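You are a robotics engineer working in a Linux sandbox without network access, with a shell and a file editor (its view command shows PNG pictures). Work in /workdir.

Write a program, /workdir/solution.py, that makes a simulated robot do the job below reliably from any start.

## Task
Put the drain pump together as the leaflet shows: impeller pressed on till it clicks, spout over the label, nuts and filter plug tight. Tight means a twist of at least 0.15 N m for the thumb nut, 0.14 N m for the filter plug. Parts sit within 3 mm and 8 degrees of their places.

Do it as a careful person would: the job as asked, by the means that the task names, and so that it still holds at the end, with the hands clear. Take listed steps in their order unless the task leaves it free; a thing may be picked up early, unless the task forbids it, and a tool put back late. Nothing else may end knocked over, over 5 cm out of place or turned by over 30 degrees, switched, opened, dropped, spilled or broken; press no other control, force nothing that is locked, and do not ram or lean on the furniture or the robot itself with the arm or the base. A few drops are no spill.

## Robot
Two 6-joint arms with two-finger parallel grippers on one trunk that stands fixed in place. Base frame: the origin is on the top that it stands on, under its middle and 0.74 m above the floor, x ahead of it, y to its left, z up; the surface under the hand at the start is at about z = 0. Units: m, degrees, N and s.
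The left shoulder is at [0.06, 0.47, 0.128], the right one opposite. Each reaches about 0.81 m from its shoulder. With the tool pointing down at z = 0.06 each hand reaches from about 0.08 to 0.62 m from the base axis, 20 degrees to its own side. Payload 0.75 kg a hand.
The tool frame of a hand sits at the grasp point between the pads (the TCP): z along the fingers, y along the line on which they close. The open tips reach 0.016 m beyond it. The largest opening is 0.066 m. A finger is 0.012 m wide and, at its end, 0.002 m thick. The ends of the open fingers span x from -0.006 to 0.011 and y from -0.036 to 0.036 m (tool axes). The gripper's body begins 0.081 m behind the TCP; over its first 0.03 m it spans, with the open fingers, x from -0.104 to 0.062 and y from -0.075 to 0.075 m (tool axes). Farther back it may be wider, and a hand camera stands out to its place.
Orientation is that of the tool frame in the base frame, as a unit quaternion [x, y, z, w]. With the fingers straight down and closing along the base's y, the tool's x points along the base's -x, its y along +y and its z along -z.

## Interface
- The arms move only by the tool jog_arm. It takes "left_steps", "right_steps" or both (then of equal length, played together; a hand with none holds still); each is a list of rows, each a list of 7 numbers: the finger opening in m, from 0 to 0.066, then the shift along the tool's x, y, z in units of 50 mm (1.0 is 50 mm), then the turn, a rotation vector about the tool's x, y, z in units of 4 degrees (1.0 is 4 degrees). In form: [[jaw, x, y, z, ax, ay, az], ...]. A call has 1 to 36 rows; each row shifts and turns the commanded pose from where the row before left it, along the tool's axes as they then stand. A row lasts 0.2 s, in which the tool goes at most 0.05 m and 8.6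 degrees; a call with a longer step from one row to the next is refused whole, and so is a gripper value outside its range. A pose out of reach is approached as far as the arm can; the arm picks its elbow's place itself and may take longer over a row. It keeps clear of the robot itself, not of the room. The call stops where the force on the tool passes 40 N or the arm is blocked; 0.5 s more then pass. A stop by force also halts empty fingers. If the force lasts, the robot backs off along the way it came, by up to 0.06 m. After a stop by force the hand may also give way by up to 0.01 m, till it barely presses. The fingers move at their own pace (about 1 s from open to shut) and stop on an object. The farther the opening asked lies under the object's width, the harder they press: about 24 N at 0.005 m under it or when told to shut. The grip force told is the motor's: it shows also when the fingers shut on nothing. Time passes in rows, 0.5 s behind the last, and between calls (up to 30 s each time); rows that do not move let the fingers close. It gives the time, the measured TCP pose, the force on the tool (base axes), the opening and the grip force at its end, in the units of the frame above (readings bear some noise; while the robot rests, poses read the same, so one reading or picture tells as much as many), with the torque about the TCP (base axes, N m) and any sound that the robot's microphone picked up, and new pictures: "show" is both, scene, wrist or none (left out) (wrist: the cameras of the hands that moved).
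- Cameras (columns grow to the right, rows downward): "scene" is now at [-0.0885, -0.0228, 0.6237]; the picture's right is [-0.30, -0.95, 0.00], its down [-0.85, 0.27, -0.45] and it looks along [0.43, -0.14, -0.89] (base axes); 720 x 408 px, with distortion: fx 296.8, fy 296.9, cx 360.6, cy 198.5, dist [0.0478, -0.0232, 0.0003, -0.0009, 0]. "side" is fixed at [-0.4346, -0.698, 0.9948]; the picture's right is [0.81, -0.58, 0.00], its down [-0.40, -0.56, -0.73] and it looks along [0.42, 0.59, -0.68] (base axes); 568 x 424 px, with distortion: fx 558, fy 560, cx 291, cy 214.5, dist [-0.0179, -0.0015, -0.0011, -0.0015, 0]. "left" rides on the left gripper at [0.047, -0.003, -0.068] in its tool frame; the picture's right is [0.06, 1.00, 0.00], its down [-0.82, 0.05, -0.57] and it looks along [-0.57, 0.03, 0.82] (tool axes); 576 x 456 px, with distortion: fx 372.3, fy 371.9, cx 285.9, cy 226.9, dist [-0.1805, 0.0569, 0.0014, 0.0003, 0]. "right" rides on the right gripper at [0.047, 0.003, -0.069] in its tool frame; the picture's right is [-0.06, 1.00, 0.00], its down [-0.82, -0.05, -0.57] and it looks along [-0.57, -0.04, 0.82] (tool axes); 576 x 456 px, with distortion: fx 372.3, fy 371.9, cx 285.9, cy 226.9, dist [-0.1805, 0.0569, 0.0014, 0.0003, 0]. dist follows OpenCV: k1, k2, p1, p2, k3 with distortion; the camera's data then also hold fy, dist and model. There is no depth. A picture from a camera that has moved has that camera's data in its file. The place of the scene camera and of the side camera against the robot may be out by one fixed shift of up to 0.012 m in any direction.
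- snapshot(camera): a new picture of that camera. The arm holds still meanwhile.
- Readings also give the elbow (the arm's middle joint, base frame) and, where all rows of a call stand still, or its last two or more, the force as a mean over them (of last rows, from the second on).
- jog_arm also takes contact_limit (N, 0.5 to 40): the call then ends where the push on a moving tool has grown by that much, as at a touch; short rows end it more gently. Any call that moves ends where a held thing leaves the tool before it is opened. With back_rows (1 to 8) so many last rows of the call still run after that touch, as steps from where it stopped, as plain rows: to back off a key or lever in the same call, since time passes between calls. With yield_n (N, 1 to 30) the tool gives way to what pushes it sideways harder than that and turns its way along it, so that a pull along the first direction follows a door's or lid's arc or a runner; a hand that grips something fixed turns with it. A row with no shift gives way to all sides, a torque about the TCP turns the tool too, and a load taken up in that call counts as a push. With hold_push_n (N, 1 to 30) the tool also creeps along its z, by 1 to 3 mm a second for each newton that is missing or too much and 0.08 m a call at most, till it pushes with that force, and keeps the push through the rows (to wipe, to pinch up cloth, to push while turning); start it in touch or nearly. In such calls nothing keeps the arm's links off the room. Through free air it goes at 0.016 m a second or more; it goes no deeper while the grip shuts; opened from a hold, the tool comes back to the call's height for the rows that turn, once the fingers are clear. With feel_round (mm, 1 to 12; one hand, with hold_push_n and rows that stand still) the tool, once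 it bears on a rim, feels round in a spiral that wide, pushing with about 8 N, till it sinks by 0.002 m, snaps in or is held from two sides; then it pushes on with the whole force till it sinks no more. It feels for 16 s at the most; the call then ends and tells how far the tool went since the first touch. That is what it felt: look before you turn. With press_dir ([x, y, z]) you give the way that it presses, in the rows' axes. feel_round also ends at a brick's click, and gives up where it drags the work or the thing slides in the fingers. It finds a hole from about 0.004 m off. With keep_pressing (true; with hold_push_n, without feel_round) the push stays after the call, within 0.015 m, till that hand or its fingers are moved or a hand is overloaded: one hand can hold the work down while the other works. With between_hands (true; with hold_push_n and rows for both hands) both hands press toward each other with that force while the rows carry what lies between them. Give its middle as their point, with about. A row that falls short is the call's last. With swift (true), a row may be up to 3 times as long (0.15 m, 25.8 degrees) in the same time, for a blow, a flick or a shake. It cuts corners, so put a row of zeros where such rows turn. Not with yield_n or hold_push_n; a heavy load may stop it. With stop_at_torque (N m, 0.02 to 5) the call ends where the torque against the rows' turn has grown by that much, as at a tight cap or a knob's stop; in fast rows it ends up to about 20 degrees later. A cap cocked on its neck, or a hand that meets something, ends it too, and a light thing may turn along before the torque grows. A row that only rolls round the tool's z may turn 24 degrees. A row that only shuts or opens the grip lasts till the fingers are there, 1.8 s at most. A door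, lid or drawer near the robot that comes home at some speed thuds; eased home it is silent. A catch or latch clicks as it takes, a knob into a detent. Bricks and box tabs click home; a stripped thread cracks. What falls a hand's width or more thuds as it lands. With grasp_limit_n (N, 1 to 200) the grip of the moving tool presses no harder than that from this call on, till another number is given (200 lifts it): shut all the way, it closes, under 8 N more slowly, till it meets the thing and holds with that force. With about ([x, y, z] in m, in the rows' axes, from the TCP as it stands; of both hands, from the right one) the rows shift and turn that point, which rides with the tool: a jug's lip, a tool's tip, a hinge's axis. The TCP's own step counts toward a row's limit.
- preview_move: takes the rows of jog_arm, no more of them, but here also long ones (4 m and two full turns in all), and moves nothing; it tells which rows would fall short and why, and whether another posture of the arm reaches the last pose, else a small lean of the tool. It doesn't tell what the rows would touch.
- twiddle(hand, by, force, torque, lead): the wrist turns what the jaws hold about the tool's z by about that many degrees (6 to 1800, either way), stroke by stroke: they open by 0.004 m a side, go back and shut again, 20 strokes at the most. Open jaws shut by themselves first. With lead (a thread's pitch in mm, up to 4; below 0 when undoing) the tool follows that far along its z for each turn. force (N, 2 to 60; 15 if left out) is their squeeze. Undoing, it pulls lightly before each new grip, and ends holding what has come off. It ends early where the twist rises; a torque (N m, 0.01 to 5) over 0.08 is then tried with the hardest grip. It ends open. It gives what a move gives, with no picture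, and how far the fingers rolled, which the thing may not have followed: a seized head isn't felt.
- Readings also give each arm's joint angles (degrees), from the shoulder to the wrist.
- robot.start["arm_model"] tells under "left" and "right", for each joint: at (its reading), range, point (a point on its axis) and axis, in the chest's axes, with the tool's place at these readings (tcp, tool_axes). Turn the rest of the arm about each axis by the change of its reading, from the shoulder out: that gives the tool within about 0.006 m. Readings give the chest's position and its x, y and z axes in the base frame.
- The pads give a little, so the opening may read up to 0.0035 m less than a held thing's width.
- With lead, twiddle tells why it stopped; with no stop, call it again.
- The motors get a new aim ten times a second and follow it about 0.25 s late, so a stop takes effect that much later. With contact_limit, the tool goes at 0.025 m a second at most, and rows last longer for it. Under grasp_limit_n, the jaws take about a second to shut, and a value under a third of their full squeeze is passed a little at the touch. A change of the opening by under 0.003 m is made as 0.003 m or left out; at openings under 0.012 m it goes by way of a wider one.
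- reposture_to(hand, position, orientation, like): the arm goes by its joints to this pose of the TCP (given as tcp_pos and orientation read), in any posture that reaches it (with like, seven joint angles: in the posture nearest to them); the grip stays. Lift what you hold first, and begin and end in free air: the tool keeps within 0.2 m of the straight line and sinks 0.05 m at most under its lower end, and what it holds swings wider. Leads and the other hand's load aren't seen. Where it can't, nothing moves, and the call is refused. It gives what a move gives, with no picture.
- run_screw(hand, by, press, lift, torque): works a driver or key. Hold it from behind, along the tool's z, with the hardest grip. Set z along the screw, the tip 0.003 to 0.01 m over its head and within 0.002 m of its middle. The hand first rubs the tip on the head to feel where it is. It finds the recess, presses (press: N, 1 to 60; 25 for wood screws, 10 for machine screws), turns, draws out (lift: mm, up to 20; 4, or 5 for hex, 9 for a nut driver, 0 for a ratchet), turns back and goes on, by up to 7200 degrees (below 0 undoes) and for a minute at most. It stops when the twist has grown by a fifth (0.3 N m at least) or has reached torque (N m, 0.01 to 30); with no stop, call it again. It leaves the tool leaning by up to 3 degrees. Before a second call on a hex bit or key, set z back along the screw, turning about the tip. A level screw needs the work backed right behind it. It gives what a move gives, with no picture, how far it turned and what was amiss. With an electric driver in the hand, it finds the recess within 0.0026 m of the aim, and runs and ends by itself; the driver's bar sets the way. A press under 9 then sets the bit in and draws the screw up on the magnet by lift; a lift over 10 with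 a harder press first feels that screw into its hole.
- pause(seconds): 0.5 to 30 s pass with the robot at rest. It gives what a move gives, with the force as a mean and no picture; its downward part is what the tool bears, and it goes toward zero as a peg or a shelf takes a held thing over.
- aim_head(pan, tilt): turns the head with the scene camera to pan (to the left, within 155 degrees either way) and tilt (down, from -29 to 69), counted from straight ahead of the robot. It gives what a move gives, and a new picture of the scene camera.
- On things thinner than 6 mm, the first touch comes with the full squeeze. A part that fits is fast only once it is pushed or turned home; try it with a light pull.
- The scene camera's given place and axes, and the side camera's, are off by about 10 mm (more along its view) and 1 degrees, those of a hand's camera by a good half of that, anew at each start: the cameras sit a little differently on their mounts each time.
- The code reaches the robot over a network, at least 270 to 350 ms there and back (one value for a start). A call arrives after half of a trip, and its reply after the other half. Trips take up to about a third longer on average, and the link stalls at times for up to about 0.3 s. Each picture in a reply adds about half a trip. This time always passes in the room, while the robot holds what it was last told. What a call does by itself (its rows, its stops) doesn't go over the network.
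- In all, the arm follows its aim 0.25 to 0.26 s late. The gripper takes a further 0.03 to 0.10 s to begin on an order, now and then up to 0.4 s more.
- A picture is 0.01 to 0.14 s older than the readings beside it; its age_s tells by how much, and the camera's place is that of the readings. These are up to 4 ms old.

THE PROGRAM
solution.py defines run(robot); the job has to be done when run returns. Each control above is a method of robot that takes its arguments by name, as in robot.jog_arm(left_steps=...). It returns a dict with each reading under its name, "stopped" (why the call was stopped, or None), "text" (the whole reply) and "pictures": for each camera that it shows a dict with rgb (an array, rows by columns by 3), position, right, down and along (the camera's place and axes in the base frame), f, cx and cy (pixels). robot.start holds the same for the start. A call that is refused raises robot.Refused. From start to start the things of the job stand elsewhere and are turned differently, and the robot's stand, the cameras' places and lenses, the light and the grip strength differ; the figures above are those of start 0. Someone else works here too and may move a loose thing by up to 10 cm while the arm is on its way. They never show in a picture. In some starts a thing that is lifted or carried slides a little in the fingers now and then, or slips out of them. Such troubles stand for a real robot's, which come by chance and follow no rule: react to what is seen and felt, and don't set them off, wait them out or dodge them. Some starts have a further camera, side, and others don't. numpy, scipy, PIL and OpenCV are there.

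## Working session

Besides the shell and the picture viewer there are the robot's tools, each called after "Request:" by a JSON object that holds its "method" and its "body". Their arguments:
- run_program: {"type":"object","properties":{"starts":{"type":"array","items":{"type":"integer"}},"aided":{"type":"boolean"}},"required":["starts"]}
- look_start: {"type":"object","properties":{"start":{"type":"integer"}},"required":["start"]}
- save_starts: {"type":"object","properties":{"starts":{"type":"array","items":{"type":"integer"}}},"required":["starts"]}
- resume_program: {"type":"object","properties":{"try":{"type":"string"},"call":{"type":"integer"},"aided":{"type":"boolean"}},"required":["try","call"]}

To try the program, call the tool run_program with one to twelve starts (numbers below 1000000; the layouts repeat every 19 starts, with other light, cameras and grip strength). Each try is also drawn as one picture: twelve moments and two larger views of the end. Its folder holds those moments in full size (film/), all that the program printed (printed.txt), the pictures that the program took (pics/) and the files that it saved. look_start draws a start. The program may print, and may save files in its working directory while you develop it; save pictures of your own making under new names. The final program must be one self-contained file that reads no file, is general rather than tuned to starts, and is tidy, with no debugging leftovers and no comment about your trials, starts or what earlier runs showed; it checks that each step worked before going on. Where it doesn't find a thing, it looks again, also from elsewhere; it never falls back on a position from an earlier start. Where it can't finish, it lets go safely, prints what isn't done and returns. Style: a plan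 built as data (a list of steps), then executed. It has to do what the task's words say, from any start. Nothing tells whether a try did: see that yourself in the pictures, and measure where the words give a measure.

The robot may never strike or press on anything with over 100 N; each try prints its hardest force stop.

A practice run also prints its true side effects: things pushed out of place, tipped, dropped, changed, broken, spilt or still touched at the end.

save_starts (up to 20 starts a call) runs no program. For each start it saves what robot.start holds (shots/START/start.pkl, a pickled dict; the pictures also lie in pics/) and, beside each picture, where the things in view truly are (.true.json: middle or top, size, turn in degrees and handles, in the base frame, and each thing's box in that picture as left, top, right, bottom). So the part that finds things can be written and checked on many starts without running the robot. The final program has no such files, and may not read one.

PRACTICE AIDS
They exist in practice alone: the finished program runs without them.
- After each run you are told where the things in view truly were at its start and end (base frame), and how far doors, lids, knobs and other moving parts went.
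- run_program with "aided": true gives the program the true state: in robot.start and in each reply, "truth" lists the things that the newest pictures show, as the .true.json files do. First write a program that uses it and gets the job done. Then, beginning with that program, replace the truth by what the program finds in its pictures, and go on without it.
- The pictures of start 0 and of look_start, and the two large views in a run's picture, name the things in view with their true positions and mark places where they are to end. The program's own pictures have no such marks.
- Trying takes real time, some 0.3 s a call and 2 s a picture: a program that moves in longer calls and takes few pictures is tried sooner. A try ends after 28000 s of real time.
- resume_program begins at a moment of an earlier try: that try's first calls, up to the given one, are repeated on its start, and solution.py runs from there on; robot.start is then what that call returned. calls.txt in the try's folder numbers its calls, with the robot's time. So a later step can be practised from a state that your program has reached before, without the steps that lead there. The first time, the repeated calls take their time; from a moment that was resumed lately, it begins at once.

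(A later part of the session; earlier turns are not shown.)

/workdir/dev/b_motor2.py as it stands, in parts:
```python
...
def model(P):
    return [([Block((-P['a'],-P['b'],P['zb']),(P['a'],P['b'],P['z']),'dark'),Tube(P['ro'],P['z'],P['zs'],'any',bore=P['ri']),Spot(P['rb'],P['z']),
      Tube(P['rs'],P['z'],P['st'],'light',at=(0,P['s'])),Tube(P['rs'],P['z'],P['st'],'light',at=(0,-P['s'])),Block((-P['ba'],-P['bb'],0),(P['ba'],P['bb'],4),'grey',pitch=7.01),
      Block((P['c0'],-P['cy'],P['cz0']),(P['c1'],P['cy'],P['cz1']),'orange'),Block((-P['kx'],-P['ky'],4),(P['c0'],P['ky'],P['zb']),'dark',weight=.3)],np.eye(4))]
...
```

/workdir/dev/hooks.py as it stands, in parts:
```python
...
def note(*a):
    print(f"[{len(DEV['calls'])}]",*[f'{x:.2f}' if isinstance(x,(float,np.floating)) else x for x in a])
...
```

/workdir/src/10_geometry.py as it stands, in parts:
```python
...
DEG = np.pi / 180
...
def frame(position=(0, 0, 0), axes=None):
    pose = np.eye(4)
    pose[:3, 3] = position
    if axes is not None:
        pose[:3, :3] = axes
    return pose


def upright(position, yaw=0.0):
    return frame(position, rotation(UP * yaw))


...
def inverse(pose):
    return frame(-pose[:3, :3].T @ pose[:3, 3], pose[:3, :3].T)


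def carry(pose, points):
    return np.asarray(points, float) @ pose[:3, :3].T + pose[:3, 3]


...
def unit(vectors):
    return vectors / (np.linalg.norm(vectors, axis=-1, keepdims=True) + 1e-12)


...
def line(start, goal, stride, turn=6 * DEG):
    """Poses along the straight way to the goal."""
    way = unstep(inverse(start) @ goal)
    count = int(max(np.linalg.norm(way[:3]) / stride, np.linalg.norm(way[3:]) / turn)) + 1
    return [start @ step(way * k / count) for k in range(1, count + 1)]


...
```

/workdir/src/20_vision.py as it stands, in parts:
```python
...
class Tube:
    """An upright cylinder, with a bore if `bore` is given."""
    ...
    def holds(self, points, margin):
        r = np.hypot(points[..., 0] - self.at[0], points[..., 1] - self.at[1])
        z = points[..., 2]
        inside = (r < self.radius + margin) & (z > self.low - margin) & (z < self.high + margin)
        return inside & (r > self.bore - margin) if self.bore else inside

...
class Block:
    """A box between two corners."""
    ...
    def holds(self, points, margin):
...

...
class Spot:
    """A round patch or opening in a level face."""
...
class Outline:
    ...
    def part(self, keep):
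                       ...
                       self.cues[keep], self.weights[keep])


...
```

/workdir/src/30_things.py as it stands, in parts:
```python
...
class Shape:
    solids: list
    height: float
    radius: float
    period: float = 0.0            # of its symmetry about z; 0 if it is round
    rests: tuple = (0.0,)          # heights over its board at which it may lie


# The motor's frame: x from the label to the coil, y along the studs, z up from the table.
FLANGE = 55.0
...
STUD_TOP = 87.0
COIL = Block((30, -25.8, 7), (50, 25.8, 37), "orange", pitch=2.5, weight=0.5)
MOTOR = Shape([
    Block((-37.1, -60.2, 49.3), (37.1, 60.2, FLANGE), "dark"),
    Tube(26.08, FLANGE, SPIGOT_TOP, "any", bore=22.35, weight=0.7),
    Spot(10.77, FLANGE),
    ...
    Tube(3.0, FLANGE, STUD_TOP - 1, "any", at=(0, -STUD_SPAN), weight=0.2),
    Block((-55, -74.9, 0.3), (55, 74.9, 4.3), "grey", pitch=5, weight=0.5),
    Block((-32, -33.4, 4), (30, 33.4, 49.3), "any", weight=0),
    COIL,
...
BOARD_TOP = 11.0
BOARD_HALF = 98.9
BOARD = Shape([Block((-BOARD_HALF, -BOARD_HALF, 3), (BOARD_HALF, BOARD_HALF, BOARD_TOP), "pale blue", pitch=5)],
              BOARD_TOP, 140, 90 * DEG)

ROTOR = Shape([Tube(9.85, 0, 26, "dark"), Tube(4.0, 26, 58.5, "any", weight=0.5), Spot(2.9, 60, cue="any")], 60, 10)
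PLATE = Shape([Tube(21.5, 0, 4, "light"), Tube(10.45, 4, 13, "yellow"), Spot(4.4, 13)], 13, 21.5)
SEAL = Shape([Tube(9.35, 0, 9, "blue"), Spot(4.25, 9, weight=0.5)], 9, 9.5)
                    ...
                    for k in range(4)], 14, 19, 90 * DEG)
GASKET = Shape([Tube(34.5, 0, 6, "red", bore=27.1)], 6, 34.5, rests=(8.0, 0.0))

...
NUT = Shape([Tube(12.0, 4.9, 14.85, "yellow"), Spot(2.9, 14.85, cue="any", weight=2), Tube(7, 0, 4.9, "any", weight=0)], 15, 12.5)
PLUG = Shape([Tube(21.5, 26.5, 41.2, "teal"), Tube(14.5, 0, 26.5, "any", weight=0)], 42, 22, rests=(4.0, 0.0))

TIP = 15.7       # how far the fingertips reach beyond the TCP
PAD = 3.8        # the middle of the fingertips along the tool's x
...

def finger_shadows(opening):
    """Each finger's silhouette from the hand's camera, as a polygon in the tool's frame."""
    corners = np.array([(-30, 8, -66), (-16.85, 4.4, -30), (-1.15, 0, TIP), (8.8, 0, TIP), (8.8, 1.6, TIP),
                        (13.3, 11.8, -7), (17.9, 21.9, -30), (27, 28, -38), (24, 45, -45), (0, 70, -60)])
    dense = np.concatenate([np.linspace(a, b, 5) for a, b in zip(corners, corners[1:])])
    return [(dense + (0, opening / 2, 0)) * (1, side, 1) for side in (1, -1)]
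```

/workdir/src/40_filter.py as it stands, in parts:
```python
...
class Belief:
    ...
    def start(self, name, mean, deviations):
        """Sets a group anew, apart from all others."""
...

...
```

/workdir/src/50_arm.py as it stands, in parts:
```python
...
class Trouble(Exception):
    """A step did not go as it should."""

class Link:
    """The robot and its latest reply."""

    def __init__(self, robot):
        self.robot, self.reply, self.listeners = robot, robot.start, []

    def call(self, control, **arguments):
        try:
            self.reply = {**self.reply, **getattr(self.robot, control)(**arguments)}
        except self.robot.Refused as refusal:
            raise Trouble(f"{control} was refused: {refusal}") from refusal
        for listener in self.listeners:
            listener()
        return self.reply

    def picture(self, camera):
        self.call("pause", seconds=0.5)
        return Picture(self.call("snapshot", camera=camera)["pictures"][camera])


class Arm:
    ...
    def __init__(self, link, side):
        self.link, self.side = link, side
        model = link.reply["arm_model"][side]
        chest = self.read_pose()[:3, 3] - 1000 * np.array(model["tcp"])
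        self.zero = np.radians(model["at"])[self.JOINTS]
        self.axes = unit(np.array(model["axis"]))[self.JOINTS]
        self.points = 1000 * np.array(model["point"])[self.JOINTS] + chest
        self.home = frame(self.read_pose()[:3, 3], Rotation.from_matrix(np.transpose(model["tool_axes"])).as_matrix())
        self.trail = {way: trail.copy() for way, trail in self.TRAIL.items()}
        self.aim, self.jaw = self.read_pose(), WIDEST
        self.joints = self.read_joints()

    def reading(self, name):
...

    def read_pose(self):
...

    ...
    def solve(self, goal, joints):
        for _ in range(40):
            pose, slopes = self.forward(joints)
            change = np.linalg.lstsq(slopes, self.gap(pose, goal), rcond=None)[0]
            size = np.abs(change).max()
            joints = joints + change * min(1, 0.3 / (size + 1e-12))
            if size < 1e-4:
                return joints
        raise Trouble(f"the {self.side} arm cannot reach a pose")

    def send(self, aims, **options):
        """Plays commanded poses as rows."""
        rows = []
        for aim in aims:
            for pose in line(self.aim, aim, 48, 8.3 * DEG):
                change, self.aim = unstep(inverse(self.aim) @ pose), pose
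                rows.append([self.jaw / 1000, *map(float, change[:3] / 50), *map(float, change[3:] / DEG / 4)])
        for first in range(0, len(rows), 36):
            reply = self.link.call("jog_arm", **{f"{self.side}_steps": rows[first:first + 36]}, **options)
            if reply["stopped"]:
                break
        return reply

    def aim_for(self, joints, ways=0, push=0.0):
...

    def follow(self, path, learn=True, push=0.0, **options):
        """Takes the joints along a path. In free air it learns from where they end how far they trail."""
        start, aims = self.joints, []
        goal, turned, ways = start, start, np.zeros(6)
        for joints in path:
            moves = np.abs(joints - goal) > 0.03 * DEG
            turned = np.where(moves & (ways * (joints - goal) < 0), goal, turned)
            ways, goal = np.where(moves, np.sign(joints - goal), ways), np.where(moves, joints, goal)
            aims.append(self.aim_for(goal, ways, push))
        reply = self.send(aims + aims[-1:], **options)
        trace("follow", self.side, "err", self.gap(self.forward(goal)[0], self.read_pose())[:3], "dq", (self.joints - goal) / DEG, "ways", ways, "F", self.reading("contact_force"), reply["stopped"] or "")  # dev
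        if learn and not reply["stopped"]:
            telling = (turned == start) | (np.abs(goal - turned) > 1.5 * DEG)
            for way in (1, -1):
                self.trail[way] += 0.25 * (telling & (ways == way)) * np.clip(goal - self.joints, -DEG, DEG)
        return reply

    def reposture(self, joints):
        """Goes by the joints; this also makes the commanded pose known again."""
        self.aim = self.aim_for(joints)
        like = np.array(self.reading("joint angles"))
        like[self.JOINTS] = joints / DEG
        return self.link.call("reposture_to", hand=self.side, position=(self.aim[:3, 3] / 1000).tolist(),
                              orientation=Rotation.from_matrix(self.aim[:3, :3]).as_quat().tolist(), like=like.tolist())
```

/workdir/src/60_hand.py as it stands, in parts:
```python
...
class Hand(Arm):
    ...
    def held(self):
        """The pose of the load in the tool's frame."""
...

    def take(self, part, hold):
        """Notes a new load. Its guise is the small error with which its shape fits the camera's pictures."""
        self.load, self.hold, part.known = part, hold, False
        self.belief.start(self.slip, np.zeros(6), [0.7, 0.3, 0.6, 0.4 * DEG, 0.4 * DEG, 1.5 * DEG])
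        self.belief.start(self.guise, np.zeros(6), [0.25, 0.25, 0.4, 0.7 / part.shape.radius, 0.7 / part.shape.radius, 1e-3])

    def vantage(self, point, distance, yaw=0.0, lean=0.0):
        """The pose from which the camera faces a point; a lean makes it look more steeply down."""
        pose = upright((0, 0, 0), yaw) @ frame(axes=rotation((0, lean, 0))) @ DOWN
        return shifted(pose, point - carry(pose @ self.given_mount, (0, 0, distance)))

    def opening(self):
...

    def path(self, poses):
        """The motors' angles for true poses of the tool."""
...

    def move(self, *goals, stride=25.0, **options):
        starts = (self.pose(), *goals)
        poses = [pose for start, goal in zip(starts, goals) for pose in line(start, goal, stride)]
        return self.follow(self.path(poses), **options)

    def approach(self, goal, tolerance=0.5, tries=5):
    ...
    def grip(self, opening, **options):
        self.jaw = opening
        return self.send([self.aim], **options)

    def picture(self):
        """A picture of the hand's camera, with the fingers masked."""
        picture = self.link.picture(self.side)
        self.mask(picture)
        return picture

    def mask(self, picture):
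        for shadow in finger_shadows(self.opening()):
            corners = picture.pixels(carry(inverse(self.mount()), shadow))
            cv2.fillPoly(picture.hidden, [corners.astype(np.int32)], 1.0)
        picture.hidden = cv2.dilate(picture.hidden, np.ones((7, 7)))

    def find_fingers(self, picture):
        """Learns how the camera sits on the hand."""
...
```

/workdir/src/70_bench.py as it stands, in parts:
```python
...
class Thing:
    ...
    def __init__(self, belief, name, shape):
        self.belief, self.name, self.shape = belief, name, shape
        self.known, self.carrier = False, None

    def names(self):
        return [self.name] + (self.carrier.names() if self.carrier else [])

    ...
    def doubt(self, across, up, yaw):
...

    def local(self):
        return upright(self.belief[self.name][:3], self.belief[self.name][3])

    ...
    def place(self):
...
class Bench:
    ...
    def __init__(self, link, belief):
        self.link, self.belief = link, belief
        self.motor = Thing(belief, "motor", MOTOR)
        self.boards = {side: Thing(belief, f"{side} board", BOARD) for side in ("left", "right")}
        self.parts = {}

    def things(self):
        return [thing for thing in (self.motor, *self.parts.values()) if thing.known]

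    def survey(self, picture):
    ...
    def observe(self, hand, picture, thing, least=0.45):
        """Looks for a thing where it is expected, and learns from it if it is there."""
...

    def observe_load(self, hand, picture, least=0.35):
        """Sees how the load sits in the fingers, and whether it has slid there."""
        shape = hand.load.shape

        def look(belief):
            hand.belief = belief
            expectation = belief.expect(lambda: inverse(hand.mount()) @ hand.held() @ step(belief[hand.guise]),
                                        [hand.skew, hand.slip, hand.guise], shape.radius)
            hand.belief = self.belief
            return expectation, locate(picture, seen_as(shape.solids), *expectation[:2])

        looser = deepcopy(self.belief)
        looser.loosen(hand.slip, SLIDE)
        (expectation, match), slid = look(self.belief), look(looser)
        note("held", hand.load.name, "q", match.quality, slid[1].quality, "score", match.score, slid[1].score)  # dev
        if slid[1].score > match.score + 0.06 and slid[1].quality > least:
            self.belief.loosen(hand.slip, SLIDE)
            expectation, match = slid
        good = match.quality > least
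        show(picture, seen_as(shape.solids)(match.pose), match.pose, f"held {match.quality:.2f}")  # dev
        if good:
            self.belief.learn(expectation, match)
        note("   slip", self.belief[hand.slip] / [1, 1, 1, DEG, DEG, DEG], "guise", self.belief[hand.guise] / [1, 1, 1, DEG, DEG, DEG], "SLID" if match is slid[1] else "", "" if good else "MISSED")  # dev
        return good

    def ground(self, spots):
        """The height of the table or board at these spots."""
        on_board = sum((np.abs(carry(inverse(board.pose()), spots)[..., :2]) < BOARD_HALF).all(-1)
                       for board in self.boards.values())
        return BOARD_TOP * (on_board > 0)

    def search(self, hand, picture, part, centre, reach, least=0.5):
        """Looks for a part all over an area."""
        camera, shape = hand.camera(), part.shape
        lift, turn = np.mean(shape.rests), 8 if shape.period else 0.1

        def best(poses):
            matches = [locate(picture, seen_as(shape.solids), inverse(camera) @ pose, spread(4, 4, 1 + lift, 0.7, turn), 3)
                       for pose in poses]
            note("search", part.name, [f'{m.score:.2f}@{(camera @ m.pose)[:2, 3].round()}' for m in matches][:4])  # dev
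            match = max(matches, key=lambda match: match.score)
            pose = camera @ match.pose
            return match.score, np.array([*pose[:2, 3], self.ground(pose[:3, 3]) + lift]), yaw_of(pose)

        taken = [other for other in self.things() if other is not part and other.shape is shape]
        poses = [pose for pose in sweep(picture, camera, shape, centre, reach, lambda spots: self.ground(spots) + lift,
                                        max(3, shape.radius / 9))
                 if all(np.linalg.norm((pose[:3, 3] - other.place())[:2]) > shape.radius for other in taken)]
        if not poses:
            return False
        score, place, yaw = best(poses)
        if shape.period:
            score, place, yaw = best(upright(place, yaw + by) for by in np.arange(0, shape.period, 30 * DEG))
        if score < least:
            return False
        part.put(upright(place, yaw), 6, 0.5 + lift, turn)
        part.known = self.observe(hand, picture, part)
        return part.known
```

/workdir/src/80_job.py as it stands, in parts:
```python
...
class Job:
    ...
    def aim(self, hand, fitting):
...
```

View /workdir/pics/plug.png

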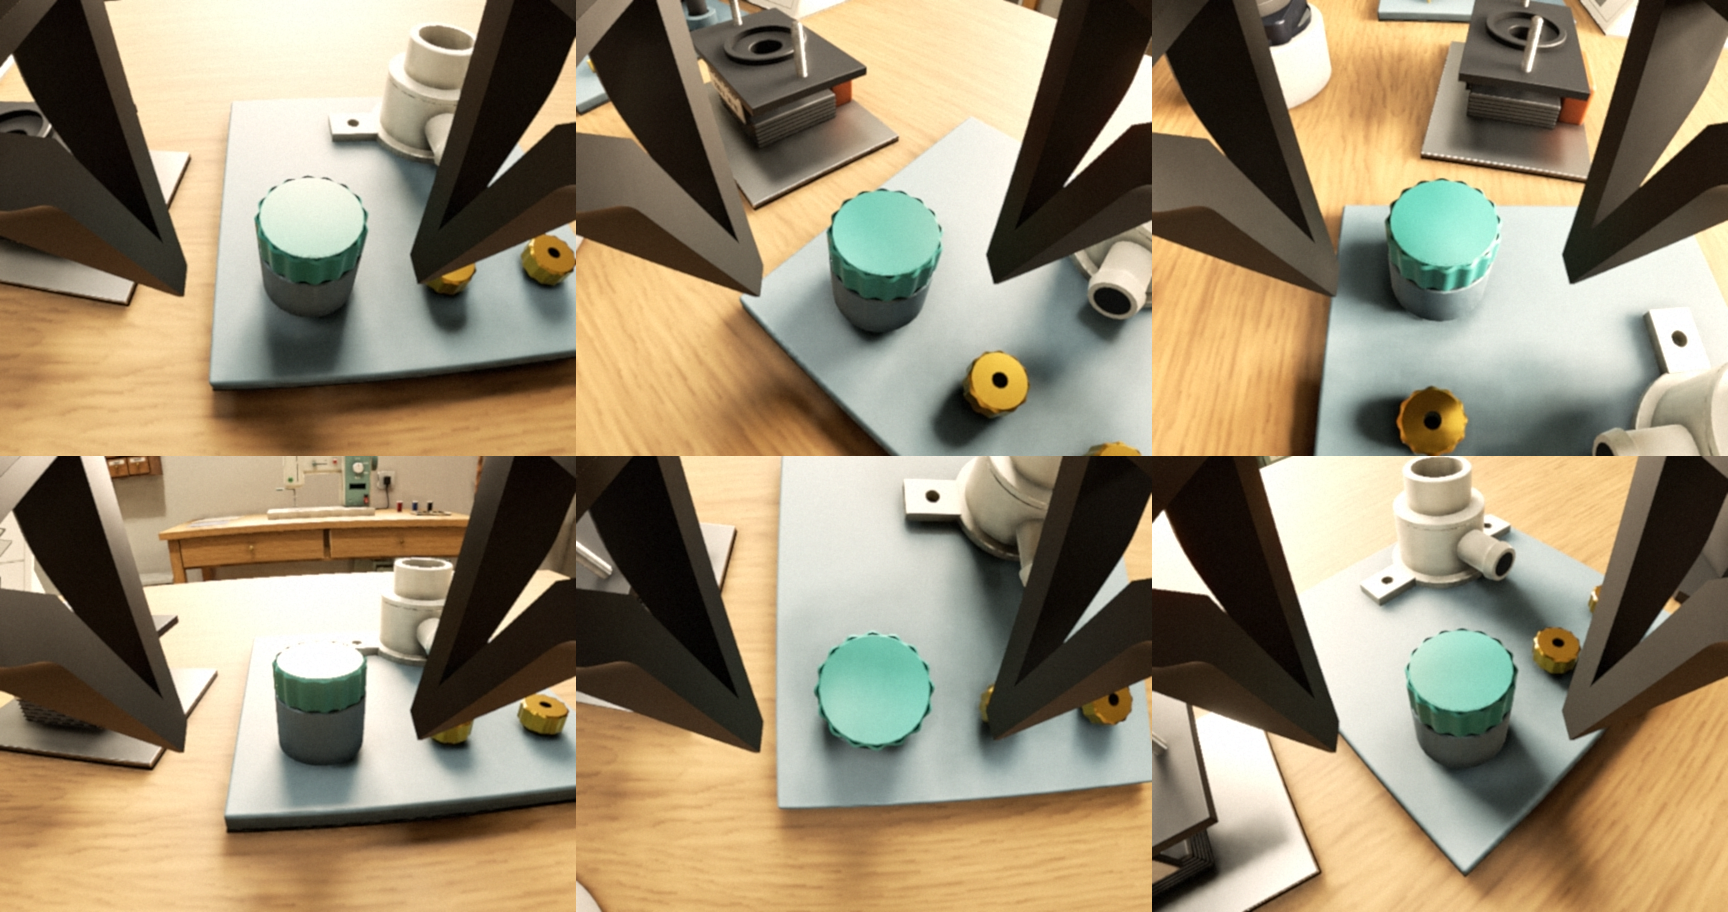

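```bash
cd /workdir && cp -r src /tmp/src_old && python3 - <<'EOF'
import re
def sub(path,old,new,count=1):
    s=open(path).read();assert s.count(old)>=1,(path,old);open(path,'w').write(s.replace(old,new,count))

# ---- things
p='src/30_things.py'
sub(p,'''    rests: tuple = (0.0,)          # heights over its board at which it may lie
''','''    rests: tuple = (0.0,)          # heights over its board at which it may lie
    stand: Tube = None             # the room that its stand takes up on the board
''')
sub(p,'''Spot(2.9, 60, cue="any")], 60, 10)''','''Spot(2.9, 60, cue="any")],
              60, 10, stand=Tube(17, 0, 11, "any"))''')
sub(p,'''6, 34.5, rests=(8.0, 0.0))''','''6, 34.5, rests=(8.0, 0.0), stand=Tube(38, 0, 12, "any"))''')
sub(p,'''42, 22, rests=(4.0, 0.0))''','''42, 22,
             rests=(4.0, 0.0), stand=Tube(21, 0, 30, "any"))''')
sub(p,'''def finger_shadows(opening):''','''def hand_hull(opening):
    """Points on the outside of the fingers and under the gripper's body, in the tool's frame."""
    fingers = [(x, side * (opening / 2 + y), TIP - up) for up in range(0, 72, 4) for side in (1, -1)
               for x in np.linspace(-1.2 - 0.42 * up, 8.8 + 0.3 * up, 4) for y in (0.1 * up, 1.6 + 0.44 * up)]
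    body = [(x, y, -81) for x in np.linspace(-104, 62, 12) for y in np.linspace(-75, 75, 11)]
    return np.array(fingers + body)


def finger_shadows(opening):''')

# ---- arm
p='src/50_arm.py'
sub(p,'''class Link:
    """The robot and its latest reply."""

    def __init__(self, robot):
        self.robot, self.reply, self.listeners = robot, robot.start, []

    def call(self, control, **arguments):
        try:
            self.reply = {**self.reply, **getattr(self.robot, control)(**arguments)}
        except self.robot.Refused as refusal:
            raise Trouble(f"{control} was refused: {refusal}") from refusal
''','''class Link:
    """The robot, its latest readings and what it has heard."""

    def __init__(self, robot):
        self.robot, self.reply, self.listeners, self.sounds = robot, robot.start, [], []

    def call(self, control, **arguments):
        try:
            reply = getattr(self.robot, control)(**arguments)
        except self.robot.Refused as refusal:
            raise Trouble(f"{control} was refused: {refusal}") from refusal
        self.reply = {**self.reply, **reply}
        self.sounds += [text for text in reply["text"].splitlines() if text.startswith("heard")]
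        [note(text) for text in reply["text"].splitlines() if text.startswith(("heard", "stopped", "row"))]  # dev
''')
sub(p,'''        self.axes = unit(''','''        self.limits = np.radians(model["range"])[self.JOINTS]
        self.axes = unit(''')
sub(p,'''            if size < 1e-4:
                return joints
        raise Trouble(f"the {self.side} arm cannot reach a pose")
''','''            if size < 1e-4:
                break
        if size > 1e-4 or (joints < self.limits[:, 0]).any() or (joints > self.limits[:, 1]).any():
            raise Trouble(f"the {self.side} arm cannot reach a pose")
        return joints

    def play(self, rows, **options):
        for first in range(0, len(rows), 36):
            stopped = self.link.call("jog_arm", **{f"{self.side}_steps": rows[first:first + 36]}, **options)["stopped"]
            if stopped:
                self.reposture(self.joints)
                raise Trouble(stopped)
''')
sub(p,'''        for first in range(0, len(rows), 36):
            reply = self.link.call("jog_arm", **{f"{self.side}_steps": rows[first:first + 36]}, **options)
            if reply["stopped"]:
                break
        return reply
''','''        self.play(rows, **options)

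    def twirl(self, *moves, **options):
        """Plays moves of (opening, roll) that leave all joints but the last one at rest."""
        rows = []
        for self.jaw, roll in moves:
            count = int(abs(roll) / (12.5 * DEG)) + 1
            rows += [[self.jaw / 1000, 0, 0, 0, 0, 0, float(roll / count / DEG / 4)]] * count
            self.aim = self.aim @ upright((0, 0, 0), roll)
        self.play(rows, **options)

    def twist(self):
        """The torque against a clockwise roll, in N m."""
        return -self.read_pose()[:3, 2] @ self.reading("wrist_torque")
''')
sub(p,'''        reply = self.send(aims + aims[-1:], **options)
''','''        self.send(aims + aims[-1:])
''')
sub(p,'''def follow(self, path, learn=True, push=0.0, **options):''','''def follow(self, path, learn=True, push=0.0):''')
sub(p,''', self.reading("contact_force"), reply["stopped"] or "")  # dev
        if learn and not reply["stopped"]:''',''', self.reading("contact_force"))  # dev
        if learn:''')
sub(p,'''np.clip(goal - self.joints, -DEG, DEG)
        return reply
''','''np.clip(goal - self.joints, -DEG, DEG)
''')
sub(p,'''        return self.link.call("reposture_to", hand=self.side, position=(self.aim[:3, 3] / 1000).tolist(),
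                              orientation''','''        self.link.call("reposture_to", hand=self.side, position=(self.aim[:3, 3] / 1000).tolist(),
                       orientation''')

# ---- hand
p='src/60_hand.py'
sub(p,'''        self.load, self.hold, part.known = part, hold, False
''','''        self.load, self.hold, part.known, part.carrier = part, hold, False, None
''')
sub(p,'''    def vantage(self''','''    def let_go(self):
        self.load.last = (self.pose() @ self.held())[:3, 3]
        self.load = None

    def foot(self):
        """The height of the load's foot."""
        return (self.pose() @ self.held())[2, 3]

    def tips(self):
        """The height of the fingertips."""
        return carry(self.pose(), (PAD, 0, TIP))[2]

    def vantage(self''')
sub(p,'''    def move(self, *goals, stride=25.0, **options):
        starts = (self.pose(), *goals)
        poses = [pose for start, goal in zip(starts, goals) for pose in line(start, goal, stride)]
        return self.follow(self.path(poses), **options)
''','''    def reaches(self, *goals):
        try:
            return bool(self.path(self.route(goals, 60.0)))
        except Trouble:
            return False

    def route(self, goals, stride):
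        return [pose for start, goal in zip((self.pose(), *goals), goals) for pose in line(start, goal, stride)]

    def move(self, *goals, stride=25.0, **options):
        self.follow(self.path(self.route(goals, stride)), **options)

    def relax(self):
        """Takes back the push on whatever the tool touches."""
        self.move(self.pose(), learn=False)
''')
sub(p,'''        return self.send([self.aim], **options)

''','''        self.send([self.aim], **options)

    def play(self, rows, **options):
        try:
            super().play(rows, **options)
        finally:
            self.feel_load()

    def feel_load(self):
        if self.load and self.opening() < 1.5:
            name = self.load.name
            self.let_go()
            raise Trouble(f"the {name} has slipped out of the fingers")

''')
sub(p,'''        picture = self.link.picture(self.side)
''','''        picture = self.link.picture(self.side)
        self.feel_load()
''')

# ---- bench
p='src/70_bench.py'
sub(p,'''        self.known, self.carrier = False, None

''','''        self.known, self.carrier = False, None
        self.last = None    # where it was when it last left the fingers or went missing

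''')
sub(p,'''    def local(self):''','''    def lose(self):
        self.last, self.known, self.carrier = self.place(), False, None

    def set_height(self, height):
        self.belief[self.name][2] = height

    def local(self):''')
sub(p,'''        self.parts = {}

    def things(self):
        return [thing for thing in (self.motor, *self.parts.values()) if thing.known]
''','''        self.parts, self.stands = {}, {}

    def things(self):
        return [thing for thing in (self.motor, *self.parts.values()) if thing.known]

    def headroom(self):
        """A height that clears everything."""
        return 20 + max([STUD_TOP] + [thing.place()[2] + thing.shape.height for thing in self.things()])

    def crowding(self, points, part):
        """How much other things are in the way of these points."""
        others = [(thing.shape.solids, thing.pose()) for thing in self.things() if thing is not part]
        others += [stand for owner, stand in self.stands.items() if owner is not part
                   or np.linalg.norm((stand[1][:3, 3] - part.place())[:2]) > 10]
        return sum(weight * solid.holds(carry(inverse(pose), points), margin).any()
                   for solids, pose in others for solid in solids for margin, weight in ((0, 9), (2, 3), (5, 1)))
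''')
sub(p,'''    def observe_load(self''','''    def track(self, hand, picture, thing):
        """Observes a loose thing that may have been nudged."""
        for across, yaw in ((0.3, 0.2), (3, 2), (10, 6)):
            thing.doubt(across, 0, yaw if thing.shape.period else 0)
            if self.observe(hand, picture, thing, 0.45 if across < 1 else 0.52):
                return True
        return False

    def observe_load(self''')
sub(p,'''        """The height of the table or board at these spots."""
        on_board = sum((np.abs(carry(inverse(board.pose()), spots)[..., :2]) < BOARD_HALF).all(-1)
                       for board in self.boards.values())
        return BOARD_TOP * (on_board > 0)
''','''        """The height at which a thing would lie at these spots."""
        levels = [(board, BOARD.solids[0]) for board in self.boards.values()]
        levels += [(self.motor, MOTOR_BASE), (self.motor, MOTOR_FLANGE)]
        height = np.zeros(np.shape(spots)[:-1])
        for thing, block in levels:
            if thing.known:
                over = (np.abs(carry(inverse(thing.pose()), spots)[..., :2]) < block.high[:2]).all(-1)
                height = np.maximum(height, over * block.high[2])
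        return height
''')
sub(p,'''        part.known = self.observe(hand, picture, part)
        return part.known''','''        part.known = self.observe(hand, picture, part)
        if part.known and shape.stand:
            self.stands.setdefault(part, ([shape.stand], frame((*part.place()[:2], BOARD_TOP))))
        return part.known''')
p='src/30_things.py'
sub(p,'''COIL = Block((30, -25.8, 7), (50, 25.8, 37), "orange", pitch=2.5, weight=0.5)
MOTOR = Shape([
    Block((-37.1, -60.2, 49.3), (37.1, 60.2, FLANGE), "dark"),
''','''MOTOR_FLANGE = Block((-37.1, -60.2, 49.3), (37.1, 60.2, FLANGE), "dark")
MOTOR_BASE = Block((-55, -74.9, 0.3), (55, 74.9, 4.3), "grey", pitch=5, weight=0.5)
MOTOR = Shape([
    MOTOR_FLANGE,
    MOTOR_BASE,
''')
sub(p,'''    Block((-55, -74.9, 0.3), (55, 74.9, 4.3), "grey", pitch=5, weight=0.5),
    Block((-32''','''    Block((-32''')
sub(p,'''    COIL,
''','''    Block((30, -25.8, 7), (50, 25.8, 37), "orange", pitch=2.5, weight=0.5),
''')
EOF
grep -n COIL src/*; python3 - <<'EOF'
import pickle
s=pickle.load(open('/workdir/shots/0/start.pkl','rb'))
print(s.keys());print(s['arm_model']['right'])
EOF
```

```text
dict_keys(['stopped', 'text', 't', 'left_tcp_pos', 'left_orientation', 'left_contact_force', 'left_wrist_torque', 'left_grip_width', 'left_gripper_force', 'left_joint angles', 'left_elbow', 'right_tcp_pos', 'right_orientation', 'right_contact_force', 'right_wrist_torque', 'right_grip_width', 'right_gripper_force', 'right_joint angles', 'right_elbow', 'chest position', 'chest axes', 'head pan, tilt', 'pictures', 'arm_model'])
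{'at': [56.08, 47.78, 0.0, 14.53, 0.06, 118.63, 55.98], 'range': [[-175.0, 175.0], [-104.0, 70.0], [0.0, 0.0], [2.0, 178.0], [-175.0, 175.0], [-105.0, 126.0], [-175.0, 175.0]], 'point': [[0.06, -0.47, -0.048], [0.06, -0.47, 0.0], [0.06, -0.47, 0.0], [0.2063, -0.2524, 0.1575], [0.3051, -0.1055, 0.2505], [0.3545, -0.032, 0.2969], [0.3535, -0.0334, 0.1922]], 'axis': [[0.0, 0.0, 1.0], [-0.8298, 0.558, 0.0], [0.0, 0.0, 0.0], [-0.8298, 0.558, 0.0], [0.4941, 0.7348, 0.4647], [-0.8301, 0.5576, 0.001], [-0.0099, -0.0131, -0.9999]], 'slides': [False, False, False, False, False, False, False], 'tcp': [0.3526, -0.0346, 0.0972], 'tool_axes': [[-1.0, -0.0014, 0.0092], [-0.0015, 0.9999, -0.0131], [-0.0092, -0.0131, -0.9999]]}
```

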